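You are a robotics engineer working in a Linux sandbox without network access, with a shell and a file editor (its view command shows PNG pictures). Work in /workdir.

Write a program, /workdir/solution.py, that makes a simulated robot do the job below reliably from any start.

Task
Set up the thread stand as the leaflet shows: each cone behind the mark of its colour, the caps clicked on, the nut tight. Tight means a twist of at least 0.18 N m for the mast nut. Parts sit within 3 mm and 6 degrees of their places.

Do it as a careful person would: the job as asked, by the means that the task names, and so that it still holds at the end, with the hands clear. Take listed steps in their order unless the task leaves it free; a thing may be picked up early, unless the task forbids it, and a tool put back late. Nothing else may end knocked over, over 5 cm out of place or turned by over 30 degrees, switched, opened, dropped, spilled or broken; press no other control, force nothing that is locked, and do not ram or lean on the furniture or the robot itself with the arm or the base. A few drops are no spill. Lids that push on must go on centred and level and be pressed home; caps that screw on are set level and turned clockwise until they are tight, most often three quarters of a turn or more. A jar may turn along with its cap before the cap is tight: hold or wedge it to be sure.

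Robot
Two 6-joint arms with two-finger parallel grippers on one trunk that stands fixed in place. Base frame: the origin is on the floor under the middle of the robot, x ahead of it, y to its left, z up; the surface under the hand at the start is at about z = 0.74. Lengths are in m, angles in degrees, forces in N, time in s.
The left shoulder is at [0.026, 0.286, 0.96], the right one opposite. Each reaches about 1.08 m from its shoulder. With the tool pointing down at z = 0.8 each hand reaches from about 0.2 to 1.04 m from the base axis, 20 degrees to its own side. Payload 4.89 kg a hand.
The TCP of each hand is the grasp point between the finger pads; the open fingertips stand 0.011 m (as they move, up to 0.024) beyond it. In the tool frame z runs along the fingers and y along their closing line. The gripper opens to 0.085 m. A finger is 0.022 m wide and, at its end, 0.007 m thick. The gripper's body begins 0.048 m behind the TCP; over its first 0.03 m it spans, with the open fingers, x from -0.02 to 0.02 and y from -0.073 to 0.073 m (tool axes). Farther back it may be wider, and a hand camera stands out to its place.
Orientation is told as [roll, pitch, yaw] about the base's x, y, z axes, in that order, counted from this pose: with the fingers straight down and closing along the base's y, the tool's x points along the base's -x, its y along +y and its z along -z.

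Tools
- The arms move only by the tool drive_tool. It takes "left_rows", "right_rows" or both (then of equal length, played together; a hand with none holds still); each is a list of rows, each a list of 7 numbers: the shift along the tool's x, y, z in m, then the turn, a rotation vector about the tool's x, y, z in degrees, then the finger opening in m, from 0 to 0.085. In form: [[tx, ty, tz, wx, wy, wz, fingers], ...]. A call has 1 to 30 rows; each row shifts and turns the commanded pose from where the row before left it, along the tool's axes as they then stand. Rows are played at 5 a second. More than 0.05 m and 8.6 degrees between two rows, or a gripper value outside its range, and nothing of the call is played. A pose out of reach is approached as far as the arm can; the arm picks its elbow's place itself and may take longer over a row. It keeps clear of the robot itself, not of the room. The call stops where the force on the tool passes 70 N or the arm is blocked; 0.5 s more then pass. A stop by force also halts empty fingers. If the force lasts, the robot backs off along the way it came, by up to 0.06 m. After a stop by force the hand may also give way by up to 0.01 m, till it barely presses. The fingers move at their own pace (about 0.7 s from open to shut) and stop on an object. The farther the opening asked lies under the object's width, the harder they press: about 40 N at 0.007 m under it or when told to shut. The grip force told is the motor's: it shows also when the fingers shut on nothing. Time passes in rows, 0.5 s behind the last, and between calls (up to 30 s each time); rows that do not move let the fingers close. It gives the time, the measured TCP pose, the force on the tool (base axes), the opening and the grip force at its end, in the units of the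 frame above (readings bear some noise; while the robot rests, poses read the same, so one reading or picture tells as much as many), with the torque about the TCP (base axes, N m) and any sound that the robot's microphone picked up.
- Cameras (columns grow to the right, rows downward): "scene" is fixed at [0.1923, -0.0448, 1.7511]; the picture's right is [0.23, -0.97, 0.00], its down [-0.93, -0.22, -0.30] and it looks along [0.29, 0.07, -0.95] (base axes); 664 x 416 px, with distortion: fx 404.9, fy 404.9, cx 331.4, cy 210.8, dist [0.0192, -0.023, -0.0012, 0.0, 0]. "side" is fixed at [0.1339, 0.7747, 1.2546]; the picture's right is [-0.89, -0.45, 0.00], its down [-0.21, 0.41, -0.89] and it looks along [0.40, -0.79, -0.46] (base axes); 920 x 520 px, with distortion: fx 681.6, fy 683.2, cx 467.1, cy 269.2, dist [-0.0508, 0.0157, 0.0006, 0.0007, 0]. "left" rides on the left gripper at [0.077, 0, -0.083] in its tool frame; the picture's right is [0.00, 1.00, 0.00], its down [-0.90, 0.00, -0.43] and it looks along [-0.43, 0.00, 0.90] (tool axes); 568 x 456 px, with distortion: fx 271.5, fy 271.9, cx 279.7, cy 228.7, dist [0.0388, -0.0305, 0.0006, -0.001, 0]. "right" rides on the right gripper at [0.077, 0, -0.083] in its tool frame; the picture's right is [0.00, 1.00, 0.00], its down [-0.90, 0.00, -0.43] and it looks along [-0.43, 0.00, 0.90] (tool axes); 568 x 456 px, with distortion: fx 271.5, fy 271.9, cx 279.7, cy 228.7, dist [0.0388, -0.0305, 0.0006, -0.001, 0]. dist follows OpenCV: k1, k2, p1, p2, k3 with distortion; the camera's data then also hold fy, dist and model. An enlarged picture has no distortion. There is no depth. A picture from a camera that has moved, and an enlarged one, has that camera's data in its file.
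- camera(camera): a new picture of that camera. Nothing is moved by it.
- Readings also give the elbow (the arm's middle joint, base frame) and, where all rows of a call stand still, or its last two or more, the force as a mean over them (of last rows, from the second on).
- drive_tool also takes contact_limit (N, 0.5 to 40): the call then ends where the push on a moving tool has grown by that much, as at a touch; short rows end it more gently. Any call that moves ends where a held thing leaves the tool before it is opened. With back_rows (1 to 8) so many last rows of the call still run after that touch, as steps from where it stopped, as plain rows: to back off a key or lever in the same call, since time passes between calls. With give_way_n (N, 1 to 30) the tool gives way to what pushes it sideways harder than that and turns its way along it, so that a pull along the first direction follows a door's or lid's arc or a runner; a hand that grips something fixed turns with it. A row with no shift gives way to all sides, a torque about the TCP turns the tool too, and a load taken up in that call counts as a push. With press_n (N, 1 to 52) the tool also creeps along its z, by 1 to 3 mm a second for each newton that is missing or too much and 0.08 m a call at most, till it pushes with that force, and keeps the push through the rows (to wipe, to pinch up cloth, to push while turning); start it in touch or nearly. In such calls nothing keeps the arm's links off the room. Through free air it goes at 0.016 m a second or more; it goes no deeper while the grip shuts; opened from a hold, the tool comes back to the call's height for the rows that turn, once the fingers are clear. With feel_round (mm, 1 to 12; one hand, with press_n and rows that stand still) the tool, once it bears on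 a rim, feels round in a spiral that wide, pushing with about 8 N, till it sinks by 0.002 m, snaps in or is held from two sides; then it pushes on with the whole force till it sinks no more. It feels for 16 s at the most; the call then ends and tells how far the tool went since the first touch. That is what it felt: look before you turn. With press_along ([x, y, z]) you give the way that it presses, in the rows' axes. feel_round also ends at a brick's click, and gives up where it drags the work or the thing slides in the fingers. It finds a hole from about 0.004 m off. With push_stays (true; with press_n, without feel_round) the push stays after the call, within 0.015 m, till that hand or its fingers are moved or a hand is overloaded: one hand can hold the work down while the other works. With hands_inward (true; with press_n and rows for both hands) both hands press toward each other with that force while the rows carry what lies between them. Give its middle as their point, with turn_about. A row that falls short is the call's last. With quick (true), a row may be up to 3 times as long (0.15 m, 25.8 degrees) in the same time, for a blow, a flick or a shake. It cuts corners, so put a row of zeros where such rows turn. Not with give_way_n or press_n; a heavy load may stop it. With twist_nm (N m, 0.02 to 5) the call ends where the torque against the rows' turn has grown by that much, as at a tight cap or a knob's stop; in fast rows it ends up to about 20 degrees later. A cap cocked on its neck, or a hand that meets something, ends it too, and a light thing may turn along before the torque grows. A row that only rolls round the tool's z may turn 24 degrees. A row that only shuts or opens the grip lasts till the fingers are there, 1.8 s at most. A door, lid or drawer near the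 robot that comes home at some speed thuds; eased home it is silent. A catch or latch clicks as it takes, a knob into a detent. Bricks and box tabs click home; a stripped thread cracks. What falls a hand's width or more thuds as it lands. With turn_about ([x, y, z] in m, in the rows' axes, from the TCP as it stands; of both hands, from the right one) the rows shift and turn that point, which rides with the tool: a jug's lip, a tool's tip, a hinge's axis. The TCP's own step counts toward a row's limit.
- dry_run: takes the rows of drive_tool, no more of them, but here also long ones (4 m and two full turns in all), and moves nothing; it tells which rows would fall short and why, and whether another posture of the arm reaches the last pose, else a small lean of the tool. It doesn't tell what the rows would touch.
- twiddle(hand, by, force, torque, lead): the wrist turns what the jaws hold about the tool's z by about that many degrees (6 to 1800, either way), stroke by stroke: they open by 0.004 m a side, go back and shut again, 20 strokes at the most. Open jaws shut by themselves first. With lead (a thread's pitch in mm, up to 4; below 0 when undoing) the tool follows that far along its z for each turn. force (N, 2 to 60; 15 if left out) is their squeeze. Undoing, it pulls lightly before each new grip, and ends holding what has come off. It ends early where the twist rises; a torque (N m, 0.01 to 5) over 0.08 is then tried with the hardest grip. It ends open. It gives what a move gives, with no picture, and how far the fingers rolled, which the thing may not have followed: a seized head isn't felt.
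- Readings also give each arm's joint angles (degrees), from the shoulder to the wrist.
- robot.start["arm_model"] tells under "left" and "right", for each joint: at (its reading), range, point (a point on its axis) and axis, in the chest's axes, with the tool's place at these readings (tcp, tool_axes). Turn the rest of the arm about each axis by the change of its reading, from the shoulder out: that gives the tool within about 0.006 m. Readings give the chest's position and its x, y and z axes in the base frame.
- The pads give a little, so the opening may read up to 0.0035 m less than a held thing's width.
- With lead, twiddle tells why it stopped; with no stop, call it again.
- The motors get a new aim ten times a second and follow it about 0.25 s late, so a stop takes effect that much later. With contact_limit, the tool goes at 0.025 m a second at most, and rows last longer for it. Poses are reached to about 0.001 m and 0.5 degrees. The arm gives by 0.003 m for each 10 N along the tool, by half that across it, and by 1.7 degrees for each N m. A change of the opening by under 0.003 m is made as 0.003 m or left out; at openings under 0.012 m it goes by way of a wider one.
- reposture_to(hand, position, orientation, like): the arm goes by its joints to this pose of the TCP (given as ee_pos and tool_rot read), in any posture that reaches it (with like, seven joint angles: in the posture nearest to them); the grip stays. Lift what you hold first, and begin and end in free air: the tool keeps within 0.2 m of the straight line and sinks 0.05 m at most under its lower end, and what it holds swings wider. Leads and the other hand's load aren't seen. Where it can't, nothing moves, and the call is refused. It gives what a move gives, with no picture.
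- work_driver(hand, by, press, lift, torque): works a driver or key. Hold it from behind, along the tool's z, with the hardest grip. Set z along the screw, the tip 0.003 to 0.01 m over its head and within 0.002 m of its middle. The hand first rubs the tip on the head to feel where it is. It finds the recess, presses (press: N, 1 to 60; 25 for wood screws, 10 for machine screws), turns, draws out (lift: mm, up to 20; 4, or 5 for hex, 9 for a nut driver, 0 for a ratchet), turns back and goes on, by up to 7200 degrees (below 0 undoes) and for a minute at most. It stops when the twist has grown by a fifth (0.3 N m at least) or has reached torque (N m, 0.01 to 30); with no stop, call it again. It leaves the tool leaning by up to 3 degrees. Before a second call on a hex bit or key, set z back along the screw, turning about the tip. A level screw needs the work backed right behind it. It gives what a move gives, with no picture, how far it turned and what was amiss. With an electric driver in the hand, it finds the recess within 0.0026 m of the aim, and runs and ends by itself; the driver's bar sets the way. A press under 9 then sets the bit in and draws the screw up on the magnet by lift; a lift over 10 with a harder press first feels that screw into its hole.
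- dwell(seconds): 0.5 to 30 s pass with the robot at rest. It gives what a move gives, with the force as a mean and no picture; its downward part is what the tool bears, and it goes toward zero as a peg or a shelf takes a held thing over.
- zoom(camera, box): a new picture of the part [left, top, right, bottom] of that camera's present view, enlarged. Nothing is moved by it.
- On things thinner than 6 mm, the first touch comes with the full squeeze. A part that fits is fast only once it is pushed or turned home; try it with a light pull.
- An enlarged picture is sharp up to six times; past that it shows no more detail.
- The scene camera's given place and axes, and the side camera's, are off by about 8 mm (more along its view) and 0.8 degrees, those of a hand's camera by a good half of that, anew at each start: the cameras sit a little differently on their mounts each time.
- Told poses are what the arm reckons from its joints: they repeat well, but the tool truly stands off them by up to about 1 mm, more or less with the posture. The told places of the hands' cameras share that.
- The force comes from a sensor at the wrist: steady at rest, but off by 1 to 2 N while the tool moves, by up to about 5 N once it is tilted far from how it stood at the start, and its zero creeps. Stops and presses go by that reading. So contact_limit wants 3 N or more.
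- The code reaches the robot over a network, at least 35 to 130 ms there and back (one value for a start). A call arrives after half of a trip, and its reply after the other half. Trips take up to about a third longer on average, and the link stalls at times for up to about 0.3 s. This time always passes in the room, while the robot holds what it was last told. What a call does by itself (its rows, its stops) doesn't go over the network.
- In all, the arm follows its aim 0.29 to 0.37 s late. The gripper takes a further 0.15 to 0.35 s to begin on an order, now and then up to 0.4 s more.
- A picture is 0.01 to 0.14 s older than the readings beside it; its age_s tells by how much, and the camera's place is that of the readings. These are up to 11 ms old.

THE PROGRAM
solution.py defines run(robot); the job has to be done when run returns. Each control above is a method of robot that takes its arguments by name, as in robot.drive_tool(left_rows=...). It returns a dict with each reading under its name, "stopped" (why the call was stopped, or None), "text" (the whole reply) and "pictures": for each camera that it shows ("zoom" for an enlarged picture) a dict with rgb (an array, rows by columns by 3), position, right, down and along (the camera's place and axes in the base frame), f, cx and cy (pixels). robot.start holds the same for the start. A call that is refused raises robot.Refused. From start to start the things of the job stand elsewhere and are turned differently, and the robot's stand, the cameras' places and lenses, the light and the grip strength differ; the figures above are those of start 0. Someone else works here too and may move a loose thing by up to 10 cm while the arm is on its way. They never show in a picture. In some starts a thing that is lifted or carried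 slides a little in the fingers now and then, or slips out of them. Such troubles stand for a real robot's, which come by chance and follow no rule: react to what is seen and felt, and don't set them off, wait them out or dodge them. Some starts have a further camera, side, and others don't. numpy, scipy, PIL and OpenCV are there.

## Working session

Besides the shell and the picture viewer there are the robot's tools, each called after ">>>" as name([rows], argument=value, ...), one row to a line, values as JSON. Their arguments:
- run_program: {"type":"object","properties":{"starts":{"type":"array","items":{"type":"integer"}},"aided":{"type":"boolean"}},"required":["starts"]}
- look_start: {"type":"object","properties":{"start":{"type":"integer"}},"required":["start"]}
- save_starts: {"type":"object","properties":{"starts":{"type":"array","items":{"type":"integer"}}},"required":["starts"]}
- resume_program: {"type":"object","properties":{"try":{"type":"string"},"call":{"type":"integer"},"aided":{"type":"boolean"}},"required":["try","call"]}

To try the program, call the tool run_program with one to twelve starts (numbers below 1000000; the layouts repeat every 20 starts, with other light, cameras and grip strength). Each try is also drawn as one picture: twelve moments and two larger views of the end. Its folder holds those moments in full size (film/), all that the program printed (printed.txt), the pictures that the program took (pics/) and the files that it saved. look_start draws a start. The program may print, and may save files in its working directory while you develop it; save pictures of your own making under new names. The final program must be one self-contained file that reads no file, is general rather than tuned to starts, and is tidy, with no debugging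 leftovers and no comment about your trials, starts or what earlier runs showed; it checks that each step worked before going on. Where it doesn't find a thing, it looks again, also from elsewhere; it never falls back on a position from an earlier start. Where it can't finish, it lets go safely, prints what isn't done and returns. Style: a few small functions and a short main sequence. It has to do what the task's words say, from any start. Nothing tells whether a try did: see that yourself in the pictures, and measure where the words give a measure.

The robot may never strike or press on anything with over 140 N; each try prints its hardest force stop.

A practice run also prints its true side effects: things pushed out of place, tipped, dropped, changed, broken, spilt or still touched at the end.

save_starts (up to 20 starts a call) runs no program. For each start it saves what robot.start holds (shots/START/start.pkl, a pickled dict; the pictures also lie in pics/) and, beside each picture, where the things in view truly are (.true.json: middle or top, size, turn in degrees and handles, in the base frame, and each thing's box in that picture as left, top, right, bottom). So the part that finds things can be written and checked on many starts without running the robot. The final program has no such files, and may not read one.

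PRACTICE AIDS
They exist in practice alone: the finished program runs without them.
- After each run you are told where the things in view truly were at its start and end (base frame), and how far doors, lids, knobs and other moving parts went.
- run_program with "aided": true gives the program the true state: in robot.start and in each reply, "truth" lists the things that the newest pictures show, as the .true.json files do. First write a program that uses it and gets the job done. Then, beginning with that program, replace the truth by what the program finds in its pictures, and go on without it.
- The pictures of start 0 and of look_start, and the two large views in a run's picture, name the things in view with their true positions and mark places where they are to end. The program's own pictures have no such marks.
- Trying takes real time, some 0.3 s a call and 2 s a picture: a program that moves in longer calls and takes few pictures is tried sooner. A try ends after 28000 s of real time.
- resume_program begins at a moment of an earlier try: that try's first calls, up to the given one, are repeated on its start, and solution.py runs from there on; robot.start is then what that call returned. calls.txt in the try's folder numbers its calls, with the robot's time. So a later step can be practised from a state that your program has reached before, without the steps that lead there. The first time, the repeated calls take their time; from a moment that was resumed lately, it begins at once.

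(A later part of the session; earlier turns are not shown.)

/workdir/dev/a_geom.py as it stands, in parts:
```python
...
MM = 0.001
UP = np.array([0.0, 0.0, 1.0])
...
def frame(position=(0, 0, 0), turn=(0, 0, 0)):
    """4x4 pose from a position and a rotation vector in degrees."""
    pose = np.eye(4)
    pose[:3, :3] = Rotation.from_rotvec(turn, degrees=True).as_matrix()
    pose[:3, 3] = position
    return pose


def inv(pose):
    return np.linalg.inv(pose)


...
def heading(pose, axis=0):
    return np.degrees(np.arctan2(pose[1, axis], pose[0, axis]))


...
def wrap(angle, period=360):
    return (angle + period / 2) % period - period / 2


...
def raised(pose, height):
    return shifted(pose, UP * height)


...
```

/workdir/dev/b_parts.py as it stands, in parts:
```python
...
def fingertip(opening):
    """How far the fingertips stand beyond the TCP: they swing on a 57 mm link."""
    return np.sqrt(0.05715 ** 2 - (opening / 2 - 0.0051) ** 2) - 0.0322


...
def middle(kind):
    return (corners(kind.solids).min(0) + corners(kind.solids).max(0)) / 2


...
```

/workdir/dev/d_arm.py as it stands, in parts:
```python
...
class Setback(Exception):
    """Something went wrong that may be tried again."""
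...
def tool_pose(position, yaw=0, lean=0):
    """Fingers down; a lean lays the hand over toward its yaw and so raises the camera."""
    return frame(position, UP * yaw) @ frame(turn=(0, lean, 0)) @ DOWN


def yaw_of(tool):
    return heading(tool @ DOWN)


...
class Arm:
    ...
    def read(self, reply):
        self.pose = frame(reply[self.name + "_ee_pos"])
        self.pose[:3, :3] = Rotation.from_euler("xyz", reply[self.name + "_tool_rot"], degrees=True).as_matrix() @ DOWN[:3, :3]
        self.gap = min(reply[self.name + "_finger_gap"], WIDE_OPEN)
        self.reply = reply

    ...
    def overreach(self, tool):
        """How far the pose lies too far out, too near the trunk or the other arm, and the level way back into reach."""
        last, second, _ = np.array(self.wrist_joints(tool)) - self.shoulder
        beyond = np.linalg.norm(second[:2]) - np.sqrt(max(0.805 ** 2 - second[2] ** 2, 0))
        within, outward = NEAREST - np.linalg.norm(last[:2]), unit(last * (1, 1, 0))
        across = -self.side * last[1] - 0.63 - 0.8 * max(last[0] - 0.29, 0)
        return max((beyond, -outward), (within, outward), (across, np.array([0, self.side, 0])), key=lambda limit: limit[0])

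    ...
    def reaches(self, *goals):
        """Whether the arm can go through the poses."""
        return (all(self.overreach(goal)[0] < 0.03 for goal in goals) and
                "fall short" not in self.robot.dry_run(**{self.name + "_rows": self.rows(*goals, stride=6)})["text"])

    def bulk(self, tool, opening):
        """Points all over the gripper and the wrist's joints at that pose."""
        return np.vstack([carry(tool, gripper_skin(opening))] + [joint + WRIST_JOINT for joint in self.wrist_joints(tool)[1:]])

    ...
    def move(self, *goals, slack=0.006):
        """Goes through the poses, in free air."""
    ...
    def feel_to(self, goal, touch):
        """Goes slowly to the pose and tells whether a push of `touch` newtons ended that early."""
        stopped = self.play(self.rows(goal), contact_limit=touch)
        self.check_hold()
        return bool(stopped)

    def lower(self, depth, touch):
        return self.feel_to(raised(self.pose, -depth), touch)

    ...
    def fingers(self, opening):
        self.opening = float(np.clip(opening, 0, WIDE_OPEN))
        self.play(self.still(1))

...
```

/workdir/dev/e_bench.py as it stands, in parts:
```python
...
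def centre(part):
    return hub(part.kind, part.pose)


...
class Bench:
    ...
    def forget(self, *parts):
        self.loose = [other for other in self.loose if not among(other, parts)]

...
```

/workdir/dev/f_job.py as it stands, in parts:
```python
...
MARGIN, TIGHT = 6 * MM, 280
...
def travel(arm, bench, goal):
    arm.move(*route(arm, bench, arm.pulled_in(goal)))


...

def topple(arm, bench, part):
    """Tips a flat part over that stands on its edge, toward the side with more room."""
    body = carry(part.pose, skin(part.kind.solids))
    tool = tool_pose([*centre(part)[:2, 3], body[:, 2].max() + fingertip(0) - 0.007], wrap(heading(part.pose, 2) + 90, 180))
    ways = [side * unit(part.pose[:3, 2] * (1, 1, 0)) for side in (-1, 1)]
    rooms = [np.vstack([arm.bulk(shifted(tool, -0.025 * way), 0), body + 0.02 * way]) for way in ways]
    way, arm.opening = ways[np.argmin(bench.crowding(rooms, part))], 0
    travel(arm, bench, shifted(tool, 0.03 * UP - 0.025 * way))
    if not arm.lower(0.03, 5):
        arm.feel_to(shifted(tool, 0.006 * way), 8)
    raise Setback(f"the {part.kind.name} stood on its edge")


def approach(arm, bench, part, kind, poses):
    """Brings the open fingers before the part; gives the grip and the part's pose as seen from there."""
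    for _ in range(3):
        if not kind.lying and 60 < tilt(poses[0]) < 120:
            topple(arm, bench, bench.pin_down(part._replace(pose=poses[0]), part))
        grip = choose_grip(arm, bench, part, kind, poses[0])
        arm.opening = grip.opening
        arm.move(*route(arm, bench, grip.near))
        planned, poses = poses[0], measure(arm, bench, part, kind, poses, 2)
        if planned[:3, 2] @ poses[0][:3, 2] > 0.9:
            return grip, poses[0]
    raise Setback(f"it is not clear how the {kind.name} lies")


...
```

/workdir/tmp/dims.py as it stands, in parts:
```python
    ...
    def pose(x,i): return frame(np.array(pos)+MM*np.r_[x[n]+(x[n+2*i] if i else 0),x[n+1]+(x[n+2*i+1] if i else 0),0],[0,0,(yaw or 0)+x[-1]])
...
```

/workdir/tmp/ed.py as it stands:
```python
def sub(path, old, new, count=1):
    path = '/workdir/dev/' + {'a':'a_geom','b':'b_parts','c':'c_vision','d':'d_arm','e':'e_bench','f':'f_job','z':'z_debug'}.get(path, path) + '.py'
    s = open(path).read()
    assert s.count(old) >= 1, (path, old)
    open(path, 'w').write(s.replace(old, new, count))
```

```bash
cd /workdir; cat dev/a_geom.py dev/b_parts.py dev/d_arm.py
```

```text
import contextlib
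import itertools
from collections import namedtuple
from functools import cached_property, lru_cache

import cv2
import numpy as np
from scipy.optimize import least_squares
from scipy.spatial.transform import Rotation

MM = 0.001
UP = np.array([0.0, 0.0, 1.0])


# ---------------------------------------------------------------- frames

def frame(position=(0, 0, 0), turn=(0, 0, 0)):
    """4x4 pose from a position and a rotation vector in degrees."""
    pose = np.eye(4)
    pose[:3, :3] = Rotation.from_rotvec(turn, degrees=True).as_matrix()
    pose[:3, 3] = position
    return pose


def inv(pose):
    return np.linalg.inv(pose)


def carry(pose, points):
    return np.asarray(points, float) @ pose[:3, :3].T + pose[:3, 3]


def unit(vectors):
    return vectors / np.maximum(np.linalg.norm(vectors, axis=-1, keepdims=True), 1e-12)


def turn_of(pose):
    return Rotation.from_matrix(pose[:3, :3]).as_rotvec(degrees=True)


def heading(pose, axis=0):
    return np.degrees(np.arctan2(pose[1, axis], pose[0, axis]))


def tilt(pose):
    return np.degrees(np.arccos(np.clip(pose[2, 2], -1, 1)))


def wrap(angle, period=360):
    return (angle + period / 2) % period - period / 2


def apart(a, b):
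    """Level distance of two poses."""
    return np.linalg.norm(a[:2, 3] - b[:2, 3])


def shifted(pose, shift):
    return frame(shift) @ pose


def raised(pose, height):
    return shifted(pose, UP * height)


def turned(pose, turn):
    """The pose turned on the spot, about base axes."""
    return shifted(frame(turn=turn) @ shifted(pose, -pose[:3, 3]), pose[:3, 3])


# ---------------------------------------------------------------- shapes (given in mm, kept in m)

def circle(x, y, radius, z, count=36):
    """Points of a level circle, with their tangents."""
    a = np.arange(count) * 2 * np.pi / count
    return np.c_[x + radius * np.cos(a), y + radius * np.sin(a), z + 0 * a, -np.sin(a), np.cos(a), 0 * a]


def line(a, b):
    """Points of a straight edge, with their tangents."""
    a, b = np.array(a, float), np.array(b, float)
    count = int(np.clip(np.linalg.norm(b - a) / (2 * MM), 4, 20))
    steps = np.arange(1, count + 1) / (count + 1)
    return np.c_[a + np.outer(steps, b - a), np.tile(unit(b - a), (count, 1))]


class Round:
    """An upright cylinder or cone frustum."""

    def __init__(self, low_radius, top_radius, low, top, x=0, y=0):
        self.r0, self.r1, self.z0, self.z1, self.x, self.y = MM * np.array([low_radius, top_radius, low, top, x, y])

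    def corners(self):
        return self.rims()[:, :3]

    def rims(self):
        ends = {(self.r0, self.z0), (self.r1, self.z1)}
        return np.vstack([circle(self.x, self.y, r, z, int(np.clip(r / MM * 4, 16, 48))) for r, z in ends])

    def edges(self, eye):
        if self.z1 - self.z0 < 4 * MM:
            return self.rims()
        slope = (self.r1 - self.r0) / (self.z1 - self.z0)
        dx, dy = eye[0] - self.x, eye[1] - self.y
        cos = (self.r0 + slope * (eye[2] - self.z0)) / max(np.hypot(dx, dy), 1e-9)
        flanks = np.arctan2(dy, dx) + np.arccos(cos) * np.array([-1, 1]) if abs(cos) < 1 else []
        return np.vstack([self.rims()] + [line(*[(self.x + r * np.cos(a), self.y + r * np.sin(a), z)
                                                 for r, z in ((self.r0, self.z0), (self.r1, self.z1))]) for a in flanks])

    def distance(self, p):
        radius = np.interp(p[..., 2], [self.z0, self.z1], [self.r0, self.r1])
        return outside(np.hypot(p[..., 0] - self.x, p[..., 1] - self.y) - radius,
                       np.maximum(self.z0 - p[..., 2], p[..., 2] - self.z1))


class Box:
    """An upright box; with no height, a rectangle."""

    def __init__(self, length, width, low, top, x=0, y=0):
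        self.middle = MM * np.array([x, y, (low + top) / 2])
        self.half = MM * np.array([length, width, top - low]) / 2

    def corners(self):
        return self.middle + self.half * np.array(list(itertools.product((-1, 1), repeat=3)))

    def edges(self, eye):
        c = self.corners()
        pairs = {(i, i | bit) for i in range(8) for bit in (1, 2, 4) if not i & bit}
        return np.vstack([line(c[i], c[j]) for i, j in sorted(pairs) if self.half[2] > 0 or not (i | j) & 1])

    def distance(self, p):
        return outside(*np.moveaxis(np.abs(p - self.middle) - self.half, -1, 0))


class Stroke:
    """A single straight edge."""

    def __init__(self, start, end):
        self.points = line(MM * np.array(start), MM * np.array(end))

    def edges(self, eye):
        return self.points


def outside(*overshoots):
    """Signed distance from how far a point lies beyond each pair of faces."""
    beyond = np.array(overshoots)
    return np.linalg.norm(np.maximum(beyond, 0), axis=0) + np.minimum(beyond.max(axis=0), 0)


def ring(radius, z, x=0, y=0):
    return Round(radius, radius, z, z, x, y)


def corners(solids):
    return np.vstack([solid.corners() for solid in solids])


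def distance(solids, pose, points):
    local = carry(inv(pose), points)
    return np.min([solid.distance(local) for solid in solids] + [np.ones(local.shape[:-1])], axis=0)


def skin(solids):
    """Points all over the solids' surfaces."""
    points = [corners(solids)]
    for solid in solids:
        spans = zip(solid.corners().min(0), solid.corners().max(0))
        grid = np.stack(np.meshgrid(*[np.linspace(a, b, int((b - a) / (5 * MM)) + 2) for a, b in spans]), -1).reshape(-1, 3)
        points.append(grid[np.abs(solid.distance(grid) + 2 * MM) < 2.5 * MM])
    return np.vstack(points)


def hidden(points, eye, solids, pose):
    """Which points the solids hide from the eye."""
    steps = np.r_[0.6, 1.2, 2, 3, 4.5, np.arange(6, 40, 3), np.arange(40, 260, 5)] * MM
    steps = np.minimum(steps, np.linalg.norm(eye - points, axis=1, keepdims=True) - 0.03)
    sight = points[:, None] + unit(eye - points)[:, None] * steps[..., None]
    return (distance(solids, pose, sight) < -0.15 * MM).any(axis=1)


# ---------------------------------------------------------------- the parts, the stand and the gripper

# solids: the body, standing on the origin; lines: holes and prints that show as edges; period: the turn that maps it
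# onto itself (0 if round); width: across the grip; tips: height of the fingertips on it; squeeze: opening under width;
# lying: its tilt when it lies on its side (0 if it is flat and both its faces are alike); waist: height of the grip on
# it when it has tumbled; blank: those of its solids that lack its colour.
Kind = namedtuple("Kind", "name colour solids lines period width tips squeeze lying waist blank", defaults=(0,) * 6 + ((),))

TABLE_GUESS = 0.74
SLAB_TOP, SOCKET_TOP, PIN_TOP = 14, 35, 122
PIN_X, PIN_Y, MARK_Y = (-122, -52, 52, 122), 8, -32
THREAD_COLOURS = ("yellow", "green", "red", "blue")

PINS = [Round(3, 3, SLAB_TOP, PIN_TOP - 0.9, x, PIN_Y) for x in PIN_X]
MARKS = [Box(39.4, 14.5, SLAB_TOP, SLAB_TOP, x, MARK_Y) for x in PIN_X]
SLAB = Box(320, 88, 0, SLAB_TOP)
STAND = Kind("stand", "white", PINS + [Box(23.8, 19.9, SLAB_TOP, SOCKET_TOP, 0, PIN_Y)],
             MARKS + [ring(2.1, PIN_TOP, x, PIN_Y) for x in PIN_X] + [Box(14.7, 10.7, SOCKET_TOP, SOCKET_TOP, 0, PIN_Y)], 360)
CUSHION = Kind("cushion", "dark", [Round(27, 27, 0, 8.4), Round(27, 26.4, 8.4, 9)], [ring(4.6, 9), ring(3.5, 7.9)],
               0, 54, 2, 10, 0, 6)
HOLDER = Kind("holder", "white", [Round(17.4, 15.2, 0, 22.5), Round(13, 13, 22.5, 35.2), Round(13, 12.3, 35.2, 36)],
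              [ring(4.3, 36), ring(3.3, 35), ring(4.3, 0)], 0, 26, 24, 9, 95.6, 15)
TUBE_ENDS = [Round(26.5, 26.5, 0, 5), Round(15.1, 15.1, 78.5, 85)]
CONES = {colour: Kind(colour + " cone", colour, TUBE_ENDS + [Round(26.4, 18.5, 5, 78.5)], [ring(10.5, 85)],
                      0, 42.5, 53, 7.5, 96.2, 48, TUBE_ENDS) for colour in THREAD_COLOURS}
CAP = Kind("cap", "dark", [Round(17, 17, 0, 2), Round(17, 16.4, 2, 2.6), Round(9, 9, 2.6, 17.1), Round(9, 8.2, 17.1, 17.9)],
           [ring(9, 14.4), ring(3.5, 0)], 0, 18, 4.5, 18, 118, 1.3)
SHANK_END = [Box(13.6, 9.6, 0, 0)] * 4
FOOT = Kind("mast foot", "teal", [Box(13.8, 9.8, 0, 75), Box(21.8, 17.8, 75, 101.8)],
            SHANK_END + [Box(14.8, 10.8, 101.5, 101.5)], 180, 18, 82, 18, 87, 48)
ROD = Kind("mast rod", "grey", [Box(13.8, 9.8, 0, 89), Box(21.8, 17.8, 89, 93.8), Box(13.8, 9.8, 93.8, 102.8),
                              Round(2.9, 2.9, 102.8, 115.2)], SHANK_END + [ring(2.1, 116)], 180, 18, 80, 18, 87.5, 48)
BAR = Kind("guide bar", "orange", [Box(267.6, 19.8, 0, 10)],
           [Box(14.9, 10.9, 10, 10)] + [Box(8.1, 8.1, 10, 10, x) for x in PIN_X], 180, 20, 1.5, 20, 0, 6)
NUT = Kind("nut", "red", [Round(8.4, 9, 0, 0.6), Round(9, 9, 0.6, 3), Round(13.1, 13.1, 3, 12.5)],
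           [ring(12.6, 13), ring(4.2, 13), ring(3.3, 12.1), ring(4.1, 0)], 0, 26, 3.5, 7, 90, 7.5)
PIN_END = Kind("pin", None, [Round(3, 3, SLAB_TOP - PIN_TOP, -0.9)], [ring(2.1, 0)])
SOCKET = Kind("socket", None, [Box(23.8, 19.9, -21, 0)], [Box(14.7, 10.7, 0, 0)], 180)
FOOT_HEAD = Kind("foot's head", None, [Box(21.8, 17.8, -27, -0.2)], [Box(14.8, 10.8, -0.5, -0.5)], 180)
SPIGOT = Kind("spigot", None, [Box(21.8, 17.8, -14, -9.2), Box(13.8, 9.8, -9.2, -0.2), Round(2.9, 2.9, -0.2, 12.2)],
              [ring(2.1, 13)], 180)
STUD = Kind("stud", None, [Round(2.9, 2.9, -13, -0.8), Box(267.6, 19.8, -22, -12)],
            [ring(2.1, 0), Box(14.9, 10.9, -12, -12)], 180)
RACK = Kind("rack", "wood", [Box(110, 56, 0, 24)], [], 180)
RACK_FLOOR, RACK_HOLE = 4, 30
LEAFLET = [Box(60, 420, 0, 297, 30), Box(60, 420, 30, 230, 90), Box(55, 420, 60, 160, 147)]
LEAFLET_LEAN = frame(turn=(0, 30, 0))
OPEN_PADS = Kind("pads", "dark", [], [Stroke((x0, side * y0, z0), (x1, side * y1, z1)) for side in (-1, 1) for x0, y0, z0, x1, y1, z1 in (
    (-11, 42.7, -22, -11, 42.7, 4), (-8, 43.15, 11, 8, 43.15, 11), (11, 44, 6.8, 11, 48.5, 6.8), (11, 44.5, -27.1, 11, 49, -27.1),
    (11, 44.05, -23, 11, 44.05, 5), (11, 50.3, -23, 11, 50.3, 3))])
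PALM, WRIST = 47 * MM, 242 * MM
WRIST_JOINT = skin([Round(60, 60, -60, 60)])


def fingertip(opening):
    """How far the fingertips stand beyond the TCP: they swing on a 57 mm link."""
    return np.sqrt(0.05715 ** 2 - (opening / 2 - 0.0051) ** 2) - 0.0322


def gripper(opening):
    """The gripper's solids in the tool frame."""
    tip, half = fingertip(opening) / MM, opening / 2 / MM
    fingers = [Box(length, width, tip - back, tip - front, 0, side * (half + offset)) for side in (-1, 1)
               for length, width, back, front, offset in ((22, 7, 38, 0, 3.5), (22, 7, 45, 6, 10), (28, 32, 60, 42, 16))]
    return fingers + [Box(39, 2 * max(half + 32, 67), -100, tip - 58), Round(40, 40, -200, -95), Round(62, 62, -320, -190),
                      Box(70, 30, -130, -86, 65), Box(24, 36, -125, -79, -46)]


@lru_cache
def gripper_skin(opening):
    return skin(gripper(opening))


def middle(kind):
    return (corners(kind.solids).min(0) + corners(kind.solids).max(0)) / 2


def hub(kind, pose):
    """The pose moved to the part's middle."""
    return pose @ frame(middle(kind))


def lowest(kind, pose):
    return carry(pose, corners(kind.solids))[:, 2].min()


def stood(kind, pose, floor):
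    """The pose at the height where the part touches the level `floor`."""
    return raised(pose, floor - lowest(kind, pose))


# ---------------------------------------------------------------- the arms

class Setback(Exception):
    """Something went wrong that may be tried again."""


DOWN = np.diag([-1.0, 1, -1, 1])
WIDE_OPEN, MOST_YAW, NEAREST = 0.085, 118, 0.23


def tool_pose(position, yaw=0, lean=0):
    """Fingers down; a lean lays the hand over toward its yaw and so raises the camera."""
    return frame(position, UP * yaw) @ frame(turn=(0, lean, 0)) @ DOWN


def yaw_of(tool):
    return heading(tool @ DOWN)


def rows_between(start, goal, opening, stride):
    """Rows of drive_tool for a straight move; the wrist never turns through the back."""
    turns = np.array([turn_of(start @ DOWN), turn_of(goal @ DOWN)])
    count = int(max(np.linalg.norm(goal[:3, 3] - start[:3, 3]) / 0.045, np.linalg.norm(turns[1] - turns[0]) / 8) / stride) + 1
    poses = [frame((1 - t) * start[:3, 3] + t * goal[:3, 3], (1 - t) * turns[0] + t * turns[1]) @ DOWN
             for t in np.linspace(0, 1, count + 1)]
    steps = [inv(a) @ b for a, b in zip(poses, poses[1:])]
    return [[*step[:3, 3].tolist(), *turn_of(step).tolist(), float(opening)] for step in steps]


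class Arm:
    """One arm with its gripper and its camera."""

    def __init__(self, robot, name, side):
        self.robot, self.name, self.side = robot, name, side
        self.shoulder = np.array([0.06, side * 0.42, 0.96])
        self.read(robot.start)
        self.opening = WIDE_OPEN
        picture = robot.start["pictures"][name]
        self.lens = View(picture, self.pose, carry(inv(self.pose), picture["position"]))
        self.mount, self.mount_error = inv(self.pose) @ self.lens.told, np.eye(4)
        self.kind = self.held = None
        self.clicked = False

    def read(self, reply):
        self.pose = frame(reply[self.name + "_ee_pos"])
        self.pose[:3, :3] = Rotation.from_euler("xyz", reply[self.name + "_tool_rot"], degrees=True).as_matrix() @ DOWN[:3, :3]
        self.gap = min(reply[self.name + "_finger_gap"], WIDE_OPEN)
        self.reply = reply

    def wrist_joints(self, tool):
        """Where the wrist's three joints would lie, from the hand inward."""
        last = carry(tool, [0, 0, -WRIST])
        across = unit(np.cross(UP, last - self.shoulder))
        second = last - 0.1 * unit(np.cross(tool[:3, 2], across))
        return last, second, second + 0.127 * self.side * across

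    def overreach(self, tool):
        """How far the pose lies too far out, too near the trunk or the other arm, and the level way back into reach."""
        last, second, _ = np.array(self.wrist_joints(tool)) - self.shoulder
        beyond = np.linalg.norm(second[:2]) - np.sqrt(max(0.805 ** 2 - second[2] ** 2, 0))
        within, outward = NEAREST - np.linalg.norm(last[:2]), unit(last * (1, 1, 0))
        across = -self.side * last[1] - 0.63 - 0.8 * max(last[0] - 0.29, 0)
        return max((beyond, -outward), (within, outward), (across, np.array([0, self.side, 0])), key=lambda limit: limit[0])

    def pulled_in(self, tool):
        beyond, inward = self.overreach(tool)
        return shifted(tool, max(beyond, 0) * inward)

    def reaches(self, *goals):
        """Whether the arm can go through the poses."""
        return (all(self.overreach(goal)[0] < 0.03 for goal in goals) and
                "fall short" not in self.robot.dry_run(**{self.name + "_rows": self.rows(*goals, stride=6)})["text"])

    def bulk(self, tool, opening):
        """Points all over the gripper and the wrist's joints at that pose."""
        return np.vstack([carry(tool, gripper_skin(opening))] + [joint + WRIST_JOINT for joint in self.wrist_joints(tool)[1:]])

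    def play(self, rows, **options):
        """Plays rows and tells why they were stopped, if they were."""
        for first in range(0, len(rows), 30):
            self.read(self.robot.drive_tool(**{self.name + "_rows": rows[first:first + 30]}, **options))
            sounds = " ".join(line for line in self.reply["text"].splitlines() if line.startswith("heard"))
            self.clicked |= "snap" in sounds or "click" in sounds
            if self.reply["stopped"]:
                break
        return self.reply["stopped"]

    def still(self, count):
        return [[0.0] * 6 + [float(self.opening)]] * count

    def rows(self, *goals, stride=1):
        return [row for a, b in zip((self.pose, *goals), goals) for row in rows_between(a, b, self.opening, stride)]

    def move(self, *goals, slack=0.006):
        """Goes through the poses, in free air."""
        for way in (goals, goals[-1:], goals[-1:]):
            stopped = self.play(self.rows(*way) + self.still(2))
            self.check_hold()
            miss = np.linalg.norm(self.pose[:3, 3] - goals[-1][:3, 3])
            stopped = stopped or np.linalg.norm(self.reply[self.name + "_force"]) > 15
            if stopped or miss < 0.0025:
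                break
        if stopped or miss > slack:
            raise Setback(f"the {self.name} arm was held up")

    def feel_to(self, goal, touch):
        """Goes slowly to the pose and tells whether a push of `touch` newtons ended that early."""
        stopped = self.play(self.rows(goal), contact_limit=touch)
        self.check_hold()
        return bool(stopped)

    def lower(self, depth, touch):
        return self.feel_to(raised(self.pose, -depth), touch)

    def rise(self, height):
        self.move(self.pulled_in(raised(self.pose, max(height - self.pose[2, 3], 0))), slack=0.03)

    def press(self, force, rows=5, **options):
        self.play(self.still(rows), press_n=force, press_along=(-self.pose[2, :3]).tolist(), **options)
        self.check_hold()

    def roll(self, angle, lead=0, **options):
        """Turns the hand clockwise, sinking by `lead` a turn."""
        count = int(abs(angle) / 23.5) + 1
        return self.play([[0, 0, lead * angle / 360 / count, 0, 0, float(angle / count), self.opening]] * count, **options)

    def twist(self):
        return self.reply[self.name + "_ft_torque"][2]

    def fingers(self, opening):
        self.opening = float(np.clip(opening, 0, WIDE_OPEN))
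        self.play(self.still(1))

    def check_hold(self):
        if self.kind and self.gap < self.opening + 1.5 * MM:
            name, self.kind, self.held = self.kind.name, None, None
            raise Setback(f"the {name} left the fingers")

    def hang(self, tool):
        """How far the fingers, or what they hold, would stand below the TCP at that pose."""
        points = np.vstack([[0, 0, 0.03], carry(self.held, corners(self.kind.solids))]) if self.kind else [[0, 0, 0.03]]
        return max(0.03, tool[2, 3] - carry(tool, points)[:, 2].min())

    def view(self, picture, load=()):
        return View(picture, self.pose, self.mount[:3, 3], self.mount_error, [(gripper(self.gap), self.pose), *load])

    def load(self):
        return [(self.kind.solids, self.pose @ self.held)] if self.kind else []

    def look(self):
        return self.view(self.robot.camera(camera=self.name)["pictures"][self.name], self.load())

    def zoom(self, points):
        """An enlarged picture round the points."""
        wide = self.lens
        pixels = wide.pixels(carry(inv(self.pose @ self.mount @ self.mount_error), points))
        half = wide.size / 2 * np.clip(((np.ptp(pixels, axis=0) + 30) / wide.size).max(), 0.17, 1)
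        centre = np.clip((pixels.min(0) + pixels.max(0)) / 2, half, wide.size - half)
        box = [int(round(edge)) for edge in (*(centre - half), *(centre + half))]
        return self.view(self.robot.zoom(camera=self.name, box=box)["pictures"]["zoom"])
```

```bash
cd /workdir; cat dev/z_debug.py dev/e10.py dev/build.sh dev/exp.sh dev/dr.sh dev/sum.sh dev/lg.sh
```

```text
# ======================= DEV ONLY =======================
import pickle, time, traceback, os
from PIL import Image
np.set_printoptions(precision=2, suppress=True, linewidth=200)
_LOG = open("log.txt", "w"); _N = [0]; _CAL = [bool(RESUME)]; _T0 = time.time()
def log(*a):
    print(f"[{_N[0]}|{time.time()-_T0:.0f}s]", *a, file=_LOG, flush=True)
def pp(p): return f"({p[0,3]*1000:.1f},{p[1,3]*1000:.1f},{p[2,3]*1000:.1f}|{np.round(turn_of(p),1)})"
class _Robot:
    def __init__(s, r): s._r = r; s.start = r.start; s.Refused = r.Refused; s.truth = r.start.get("truth")
    def __getattr__(s, name):
        f = getattr(s._r, name)
        def call(**kw):
            _N[0] += 1
            if time.time() - _T0 > 2700: log("TIME CAP"); raise KeyboardInterrupt
            r = f(**kw)
            if r.get("truth"): s.truth = r["truth"]
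            if name == "dry_run":
                if "fall short" in r["text"]: log("dry", r["text"][:150])
            elif name not in ("camera", "zoom"):
                h = kw.get("hand") or ("left" if "left_rows" in kw else "right")
                rows = kw.get(h + "_rows", [])
                opt = {k: v for k, v in kw.items() if not k.endswith("rows")}
                extra = [l for l in r["text"].split("\n") if not l.startswith(("left_", "right_", "chest", "time", "left joints", "right joints"))]
                log("  ", name[:5], h[0], len(rows), opt or "", "t", r.get("time"), r.get(h + "_ee_pos"), r.get(h + "_tool_rot"), "F", r.get(h + "_force"),
                    "gap", r.get(h + "_finger_gap"), r.get(h + "_grip_force"), "Tq", r.get(h + "_ft_torque"), "STOP" if r["stopped"] else "", " / ".join(e for e in extra if e.strip() and not e.startswith("Played"))[:400])
            return r
        return call
_fit = fit; _QUIET = [False]; _BEST = {}
def fit(view, kind, guess, spread, *a, **k):
    views = [view]; pose, share = _fit(view, kind, guess, spread, *a, **k)
    others = k.get("others", a[0] if a else ())
    if kind is OPEN_PADS or (kind is STAND and not _CAL[0]): return pose, share
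    if _QUIET[0]:
        log("   hyp %.2f tilt %.0f head %.0f" % (share, tilt(pose), heading(pose, 2)))
        if share <= _BEST.get(_N[0], 0): return pose, share
        _BEST[_N[0]] = share
    log("fit", kind.name, "share", round(float(share), 2), pp(pose), "d", pp(inv(guess) @ pose))
    v = views[-1]; im = v.rgb.copy()
    try:
        for u in v.project(carry(pose, visible_edges(v, kind, pose, others)[:, :3])):
            cv2.circle(im, tuple(int(x * 16) for x in u), 14, (255, 0, 255), -1, cv2.LINE_AA, 4)
        tag = f"f{_N[0]:03d}{kind.name.split()[-1][:3]}"
        Image.fromarray(im).save(tag + ".jpg", quality=85)
        if KEEP:
            for v in views:
                for key in ("clear", "tones", "colours"): v.__dict__.pop(key, None)
            pickle.dump(([dict(v.__dict__, blockers=[([n for n, k in _ALL.items() if k.solids is b[0]] + [None])[0:1] + [b[1]] for b in v.blockers], gap=getattr(v, "gap", 0)) for v in views], kind.name, guess, spread, pose, share, [([n for n, k in _ALL.items() if k.solids is o[0]][0], o[1]) for o in others]), open(tag + ".pkl", "wb"))
    except Exception as e: log("drawfail", e)
    return pose, share
_move = Arm.move
def _m(self, *goals, **k):
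    r = _move(self, *goals, **k)
    d, w = (self.pose[:3, 3] - goals[-1][:3, 3]) * 1000, turn_of(self.pose @ inv(goals[-1]))
    if np.abs(d).max() > 0.6 or np.abs(w).max() > 0.3: log("      off goal", np.round(d, 1), np.round(w, 1))
    return r
Arm.move = _m
_view = Arm.view
def _v(self, *a):
    v = _view(self, *a); v.gap = self.gap; return v
Arm.view = _v
def _trace(name):
    f = globals()[name]
    def g(*a, **k):
        log(">", name, *[getattr(x, "name", None) or getattr(getattr(x, "kind", None), "name", "") for x in a])
        try: return f(*a, **k)
        except Setback as e:
            if not getattr(e, "seen", 0): log("SETBACK", e)
            e.seen = 1; raise
    globals()[name] = g
_ALL = {k.name: k for k in [*LOOSE_KINDS, FOOT, ROD, STAND]}
def _dump(arms, bench):
    return dict(arms=[{k: (v.name if k == "kind" and v else v) for k, v in a.__dict__.items() if k not in ("robot", "reply", "lens")} | dict(lens=dict(a.lens.__dict__, blockers=[])) for a in arms],
                bench=dict(bench.__dict__, stray=None, fitter=None, visits=[], grips=[], loose=[(p.kind.name, *p[1:]) for p in bench.loose], fitted=[(k.name, s) for k, s in bench.fitted]), n=_N[0])
def _restore(robot, S):
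    arms = []
    for d in S["arms"]:
        a = Arm.__new__(Arm); a.__dict__.update(d); a.robot = robot; a.lens = View.__new__(View); a.lens.__dict__.update(d['lens']); a.kind = _ALL.get(a.kind); arms.append(a)
    b = Bench(); b.__dict__.update(S["bench"]); b.loose = [Part(_ALL[p[0]], *p[1:]) for p in b.loose]; b.fitted = [(_ALL[k], s) for k, s in b.fitted]
    _N[0] = S["n"]
    return arms, b
_assemble = assemble
def assemble(arms, bench, step, attempt):
    k = step.number; _CAL[0] = True
    if k >= STOP_AT: raise KeyboardInterrupt
    pickle.dump(_dump(arms, bench), open(f"state{k:02d}{'_%d' % attempt if attempt else ''}.pkl", "wb"))
    log("==== STEP", k, step.kind.name, "try", attempt, "loose:", " ".join(f"{p.kind.name[:3]}{p.pose[0,3]*100:.0f},{p.pose[1,3]*100:.0f}{'' if upright(p.pose) else 'L'}" for p in bench.loose))
    return _assemble(arms, bench, step, attempt)
for _n in TRACE: _trace(_n)
_choose = choose_grip
def choose_grip(*a):
    t = time.time(); g = _choose(*a); log("grip", np.round(g[:3], 3), "crowd %.0f" % a[1].crowding([g.room], a[2])[0], "%.1fs" % (time.time() - t)); return g
_measure = measure
def measure(arm, bench, part, kind, guesses, doubt):
    _QUIET[0] = len(guesses) > 2
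    try: ps = _measure(arm, bench, part, kind, guesses, doubt); p = ps[0]
    finally: _QUIET[0] = False
    log("measured", kind.name, len(guesses), "hub", np.round(hub(kind, p)[:3, 3] * 1000, 1), "tilt %.1f head %.1f" % (tilt(p), heading(p, 2)), _truth(arm.robot, hub(kind, p)))
    return ps
def _truth(robot, pose):
    if not robot.truth: return ""
    t = min((t for t in robot.truth if "centre" in t), key=lambda t: np.linalg.norm(np.array(t["centre"]) - pose[:3, 3]))
    return "TRUE " + str({k: v for k, v in t.items() if k not in ("box", "handles", "top")})
def _drop(arm, bench, rng):
    kind, here = arm.kind, arm.pose[:3, 3]
    xy = here[:2] + unit(bench.stand[:2, 3] - here[:2]) * rng.uniform(0, 0.03) + rng.normal(0, 0.015, 2)
    if kind in (FOOT, ROD): xy = here[:2] + unit(here[:2] - bench.stand[:2, 3]) * 0.09
    lean = rng.choice([-35, 15, 50]) * (0.2 if kind is BAR else 1)
    travel(arm, bench, tool_pose([*xy, bench.table + hang(kind) + rng.uniform(0.06, 0.14)], yaw_of(arm.pose), lean))
    log("DROP", kind.name, pp(arm.pose)); o = arm.opening
    arm.fingers(WIDE_OPEN); arm.kind = arm.held = None
    raise Setback(f"the {kind.name} was let fall")
import builtins
def print(*a, **k):
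    if k: return builtins.print(*a, **k)
    log("PRINT", *a)
    if "Setback" not in str(a[0]): builtins.print(str(" ".join(map(str, a)))[:120])
_run = run
def run(robot):
    global get_bearings, steps, Arm, Bench
    robot = _Robot(robot)
    try:
        if RESUME:
            arms, bench = _restore(robot, pickle.load(open(RESUME, "rb")))
            for step in steps(bench.colours)[len(bench.fitted):]: persist(arms, bench, assemble, step)
            withdraw(arms, bench, 0); print("The thread stand is set up.")
        else: _run(robot)
    except KeyboardInterrupt: pass
    except Exception: log(traceback.format_exc()); print(traceback.format_exc()[-120:])
    log("END")

def run(robot):
    robot = _Robot(robot)
    rng = np.random.default_rng(int(abs(robot.start["left_ee_pos"][0]) * 1e4) + SEED)
    try:
        arms, bench = [Arm(robot, "left", 1), Arm(robot, "right", -1)], Bench()
        persist(arms, bench, get_bearings); _CAL[0] = True
        S = steps(bench.colours)
        def drill(arms, bench, step, attempt):
            log("==== STEP", step.number, step.kind.name, "try", attempt, "loose:", " ".join(f"{p.kind.name[:3]}{p.pose[0,3]*100:.0f},{p.pose[1,3]*100:.0f}{'' if upright(p.pose) else 'L'}" for p in bench.loose))
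            pickle.dump(_dump(arms, bench), open(f"state{step.number:02d}_{attempt}.pkl", "wb"))
            if attempt > 4: raise ValueError
            if attempt == 0: bench.begin_step(); dropped.clear()
            elif not any(a.kind for a in arms): search(arms, bench, step.kind)
            arm = fetch(arms, bench, step)
            if not dropped: dropped.append(1); _drop(arm, bench, rng)
            arm.rise(0.93); sight_held(arm)
            log("RECOVERED", step.kind.name, "held", pp(arm.held), _truth(robot, hub(step.kind, arm.pose @ arm.held)))
            put_down(arm, bench, [arm])
        dropped = []
        for k in KINDS:
            try: persist(arms, bench, drill, S[k])
            except ValueError: log("GAVE UP", S[k].kind.name, traceback.format_exc()[-200:]); persist(arms, bench, withdraw)
        persist(arms, bench, withdraw)
    except Exception: log(traceback.format_exc()); builtins.print(traceback.format_exc()[-300:])
    log("END")
#!/bin/bash
# build.sh final | build.sh [STOP_AT [RESUME]]
cd /workdir
cat dev/a_geom.py dev/b_parts.py dev/c_vision.py dev/d_arm.py dev/e_bench.py dev/f_job.py > solution.py
if [ "$1" != final ]; then
 echo "STOP_AT=${1:-99}; RESUME='$2'; KEEP=${KEEP:-1}; TRACE=[n for n in 'pick enter calibrate seated screw_down put_down find_stand search take'.split() if n in globals()]" >> solution.py
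 cat dev/z_debug.py >> solution.py
fi
python3 -c "import ast;ast.parse(open('solution.py').read())" && wc -l solution.py
#!/bin/bash
# exp.sh file : dev build with another run()
cd /workdir; dev/build.sh 99 >/dev/null; cat $1 >> solution.py
#!/bin/bash
# dr.sh runprefix : drill summary
for d in /workdir/runs/$1*/; do echo "== $(basename $d)"; grep -E "STEP.*try 0|SETBACK|\] grip|RECOV|GAVE|Error|measured.* [2-9] hub|measured.* [0-9][0-9] hub" $d/log.txt | sed -E 's/^\[([0-9]+)\|[0-9]+s\]/\1/; s/==== STEP ([0-9]+ [a-z]+).*/\n \1:/; s/ try 0.*//; s/measured [a-z ]+ [0-9]+ hub .*\] tilt ([0-9.]+) head [-0-9.]+.*/t\1/; s/grip \[ *([-0-9.]+) +([-0-9.]+) .*/g(\1,\2)/; s/RECOVERED.*/OK/; s/SETBACK/!!/; s/^[0-9]+ (t|g|OK)/\1/' | tr '\n' ' ' | sed -E 's/ +([0-9]+) +([0-9]+ [a-z]+:)/\n\1 \2/g' | cut -c1-${W:-330}; echo; done
#!/bin/bash
# sum.sh runprefix : setbacks by step
for d in /workdir/runs/$1*/; do echo "== $(basename $d) $(grep -E '\] END' $d/log.txt | cut -d' ' -f1)"; awk '/==== STEP/{s=$4" "$5} /SETBACK|Traceback|Error/{m=$0; sub(/.*SETBACK /,"",m); k=s": "m; if(k==last){n++} else {if(last)print "  "c" "last (n>1?" x"n:""); last=k; n=1; c=$1}} END{if(last)print "  "c" "last (n>1?" x"n:"")}' $d/log.txt | cut -c1-150 | head -${N:-12}; done
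#!/bin/bash
# lg.sh rundir [from-regex [n]]
f=$(ls -d /workdir/runs/$1*/ | head -1)log.txt
if [ -n "$2" ]; then grep -m1 -A${3:-60} -E "$2" $f; else cat $f; fi | grep -v '^ ' | sed 's/  */ /g; s/, /,/g' | cut -c1-${W:-230}
```

```bash
cd /workdir; cat > tmp/p.py <<'EOF'
exec(open('/workdir/tmp/ed.py').read())
s=open('/workdir/dev/f_job.py').read()
a=s.index('def topple('); b=s.index('def approach(')
new='''def topple(arm, bench, part):
    """Takes a flat part that stands on its edge by its top, leans it toward the side with more room and lets it lie down."""
    foot, thickness = frame([*centre(part)[:2, 3], bench.table]), 2 * middle(part.kind)[2]
    tool = foot @ tool_pose(UP * (part.kind.width * MM + fingertip(thickness) - 0.007), wrap(heading(part.pose, 2) + 90, 180))
    leanings = [raised(foot @ frame(turn=angle * tool[:3, 0]) @ inv(foot) @ tool, 0.012) for angle in (-42, 42)]
    crowding = bench.crowding([arm.bulk(leaning, thickness) for leaning in leanings], part)
    leaning = leanings[np.argmin(crowding + [10000 * max(arm.overreach(leaning)[0], 0) for leaning in leanings])]
    arm.opening = thickness + 2 * MARGIN
    travel(arm, bench, raised(tool, 0.025))
    if arm.reaches(tool, leaning) and not arm.feel_to(tool, 5):
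        arm.fingers(0)
        arm.move(raised(tool, 0.012))
        arm.feel_to(leaning, 6)
        arm.lower(0.012, 4)
        arm.fingers(thickness + 0.004)
        arm.move(arm.pose @ frame(UP * -0.04))
        arm.move(tool_pose(arm.pose[:3, 3] + UP * 0.03, yaw_of(tool)))
    bench.forget(part)
    raise Setback(f"the {part.kind.name} stood on its edge")


'''
open('/workdir/dev/f_job.py','w').write(s[:a]+new+s[b:])
EOF
python3 tmp/p.py; KEEP=0 dev/build.sh 19 /workdir/runs/027_start49/state18_1.pkl; grep -n -B3 -A12 Traceback runs/028*/log.txt | cut -c1-160 | tail -20
```

```text
1773 solution.py
574-[953|1441s] > take   guide bar
575-[953|1441s] SETBACK no guide bar was found
576-[953|1441s] PRINT Setback: no guide bar was found
577:[953|1441s] Traceback (most recent call last):
578-  File "solution.py", line 1760, in run
579-    for step in steps(bench.colours)[len(bench.fitted):]: persist(arms, bench, assemble, step)
580-                                                          ~~~~~~~^^^^^^^^^^^^^^^^^^^^^^^^^^^^^
581-  File "solution.py", line 1613, in persist
582-    raise Setback("too many setbacks")
583-<run_path>.Setback: too many setbacks
584-
585-[953|1441s] PRINT  File "solution.py", line 1613, in persist
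586-    raise Setback("too many setbacks")
587-<run_path>.Setback: too many setbacks
588-
589-[953|1441s] END
```

>>> resume_program(try="027_start49", call=540, aided=true)

```text
start 49: the program ran to its end; ended at 1032 s after 90 calls; force stops 0; side effects: none; picture: runs/029_start49/film.png
truly, at the start (base frame, m): thread stand base middle [0.623, -0.144, 0.801], turned -82.0 degrees; cone cushion middle [0.44, 0.007, 0.744], turned -163.0 degrees; cone holder middle [0.473, -0.094, 0.758], turned -113.0 degrees; thread cone middle [0.663, 0.073, 0.782], turned -88.0 degrees; cone cushion middle [0.494, -0.25, 0.744], turned 82.0 degrees; cone holder middle [0.625, 0.254, 0.758], turned -97.0 degrees; thread cone middle [0.568, 0.099, 0.782], turned -78.0 degrees; cone cushion middle [0.345, -0.415, 0.744], turned -69.0 degrees; cone holder middle [0.517, 0.022, 0.758], turned -168.0 degrees; thread cone middle [0.702, 0.176, 0.782], turned -80.0 degrees; cone cushion middle [0.622, -0.51, 0.744], turned -96.0 degrees; cone holder middle [0.38, 0.256, 0.758], turned -74.0 degrees; thread cone middle [0.45, 0.103, 0.782], turned -83.0 degrees; mast foot middle [0.578, -0.373, 0.795], turned -92.0 degrees; mast rod middle [0.577, -0.433, 0.802], turned -92.0 degrees; thread guide bar middle [0.345, -0.211, 0.745], turned -87.0 degrees
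truly, at the end (base frame, m): thread stand base middle [0.623, -0.144, 0.801], turned -82.0 degrees; cone cushion middle [0.624, -0.092, 0.758], turned 77.0 degrees; thread cone middle [0.615, -0.022, 0.805], turned -171.0 degrees; cone cushion middle [0.638, -0.195, 0.758], turned 174.0 degrees; thread cone middle [0.624, -0.091, 0.805], turned -159.0 degrees; cone cushion middle [0.647, -0.264, 0.758], turned 22.0 degrees; thread cone middle [0.638, -0.196, 0.805], turned 21.0 degrees; cone cushion middle [0.614, -0.022, 0.758], turned -157.0 degrees; thread cone middle [0.647, -0.263, 0.805], turned 20.0 degrees; mast foot middle [0.631, -0.143, 0.805], turned 98.0 degrees; mast rod middle [0.631, -0.143, 0.892], turned 98.0 degrees; thread guide bar middle [0.632, -0.143, 0.933], turned -82.0 degrees; spool cap middle [0.638, -0.195, 0.858], turned 33.0 degrees; spool cap middle [0.624, -0.092, 0.858], turned 163.0 degrees; spool cap middle [0.647, -0.264, 0.858], turned 13.0 degrees; spool cap middle [0.614, -0.022, 0.858], turned -163.0 degrees
```

```bash
cd /workdir; N=16 dev/sum.sh 029; W=190 dev/lg.sh 029_start49 "measured guide" 26
```

```text
== 029_start49 [630|140s]
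  [540|1s] 18 guide: no guide bar was found
  [581|55s] 18 guide: the guide bar stood on its edge
[571|39s] measured guide bar 7 hub [ 360.9 -208.3 750. ] tilt 90.2 head -176.1 TRUE {'name': 'thread guide bar','centre': [0.362,-0.209,0.75],'size': [0.268,0.02,0.01],'yaw': -86.0,'tilt': 9
[572|43s] drive r 20 t 939.2 [0.3607,-0.2083,0.8026] [-0.2,0.0,-85.8] F [-0.4,-0.2,1.0] gap 0.0222 0.0 Tq [0.02,-0.06,-0.01] 
[572|43s] off goal [-0.2 0. -0.3] [-0. 0.2 0.3]
[574|44s] drive r 1 {'contact_limit': 5} t 941.1 [0.3611,-0.208,0.7783] [-0.2,0.0,-86.3] F [-0.5,0.1,0.6] gap 0.0222 0.1 Tq [-0.01,-0.08,0.0] 
[575|45s] drive r 1 t 942.7 [0.3609,-0.208,0.7782] [0.3,-0.2,-86.3] F [-0.2,-0.4,0.4] gap 0.0101 27.3 Tq [0.02,-0.03,-0.01] 
[576|47s] drive r 3 t 944.1 [0.3611,-0.2091,0.7896] [-0.2,0.0,-86.3] F [-0.3,-0.4,-0.3] gap 0.0101 26.9 Tq [0.07,-0.06,-0.01] 
[576|47s] off goal [ 0.2 -0.8 -0.3] [-0. 0.2 -0.2]
[577|49s] drive r 6 {'contact_limit': 6} t 946.0 [0.3872,-0.206,0.7803] [-42.0,0.2,-86.0] F [-1.3,0.5,0.3] gap 0.0101 26.3 Tq [-0.04,-0.24,0.05] 
[578|51s] drive r 1 {'contact_limit': 4} t 947.5 [0.3869,-0.2063,0.7718] [-41.9,0.1,-86.0] F [-1.4,0.9,1.4] gap 0.0101 26.6 Tq [-0.18,-0.19,0.04] STOP stopped in row 1 (right hand): the forc
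[579|53s] drive r 1 t 949.4 [0.3869,-0.2064,0.7718] [-41.9,0.1,-86.0] F [-1.1,0.3,0.5] gap 0.0137 0.0 Tq [-0.02,-0.2,0.02] 
[580|54s] drive r 3 t 950.7 [0.4128,-0.2042,0.8013] [-41.9,0.1,-86.0] F [-1.6,0.5,0.6] gap 0.0137 0.1 Tq [-0.08,-0.24,0.02] 
[580|54s] off goal [-0.8 0.4 -0.3] [-0. -0. -0.]
[581|55s] drive r 8 t 953.1 [0.4138,-0.2048,0.8315] [-0.1,0.1,-85.9] F [-0.7,-0.1,0.5] gap 0.0137 0.1 Tq [0.02,-0.12,-0.03] 
[581|55s] off goal [ 1. -0.6 0.2] [0.1 0.1 0.2]
[581|55s] SETBACK the guide bar stood on its edge
[581|55s] PRINT Setback: the guide bar stood on its edge
[582|56s] drive l 3 t 954.5 [0.4209,0.4805,1.0997] [0.0,-0.1,-0.1] F [-0.2,-0.6,-0.3] gap 0.085 0.0 Tq [0.08,-0.02,0.01] 
[583|57s] drive r 6 t 956.5 [0.4131,-0.2045,1.0041] [-0.1,0.1,-85.9] F [-0.3,-0.4,0.3] gap 0.0137 0.0 Tq [0.05,-0.06,-0.02] 
[583|57s] off goal [-0.7 0.3 -0.3] [0. 0. 0.]
[583|57s] ==== STEP 18 guide bar try 2 loose: cus55,58L rac58,-40 nut65,-38
[583|57s] > search guide bar
[584|58s] drive r 4 t 958.1 [0.4129,-0.2043,1.0504] [-0.1,0.1,-85.9] F [0.1,-0.4,0.1] gap 0.0137 0.0 Tq [0.07,0.02,-0.01] 
[585|59s] drive r 13 t 961.5 [0.4193,-0.4798,1.0997] [0.0,0.0,-0.2] F [-0.7,0.0,0.5] gap 0.085 0.1 Tq [0.02,-0.11,-0.02] 
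[585|59s] off goal [-0.7 0.2 -0.3] [ 0. 0. -0.2]
[586|60s] drive l 7 t 963.7 [0.4539,0.2942,1.1003] [0.0,10.1,-0.1] F [-0.1,-0.5,0.2] gap 0.085 0.1 Tq [0.05,0.01,-0.01] 
[588|62s] drive l 7 t 966.0 [0.6543,0.285,1.0997] [0.0,0.1,-0.1] F [-0.7,0.4,0.0] gap 0.085 0.1 Tq [-0.07,-0.09,-0.01] 
[590|64s] drive l 7 t 968.3 [0.8347,0.3054,1.1012] [0.0,-0.2,0.4] F [-0.4,-0.2,0.2] gap 0.085 0.0 Tq [0.01,-0.06,-0.01] 
```

```bash
cd /workdir; rm -rf dev_bak3; cp -r dev dev_bak3; (echo "SEED=0; KINDS=[0,12,16,17,18,19]"; cat dev/e10.py) > tmp/e.py && KEEP=0 dev/exp.sh tmp/e.py; tail -3 solution.py; nproc; df -h /workdir | tail -1
```

```text
        persist(arms, bench, withdraw)
    except Exception: log(traceback.format_exc()); builtins.print(traceback.format_exc()[-300:])
    log("END")
2
/dev/vda        252G  6.9G   75G   9% /
```

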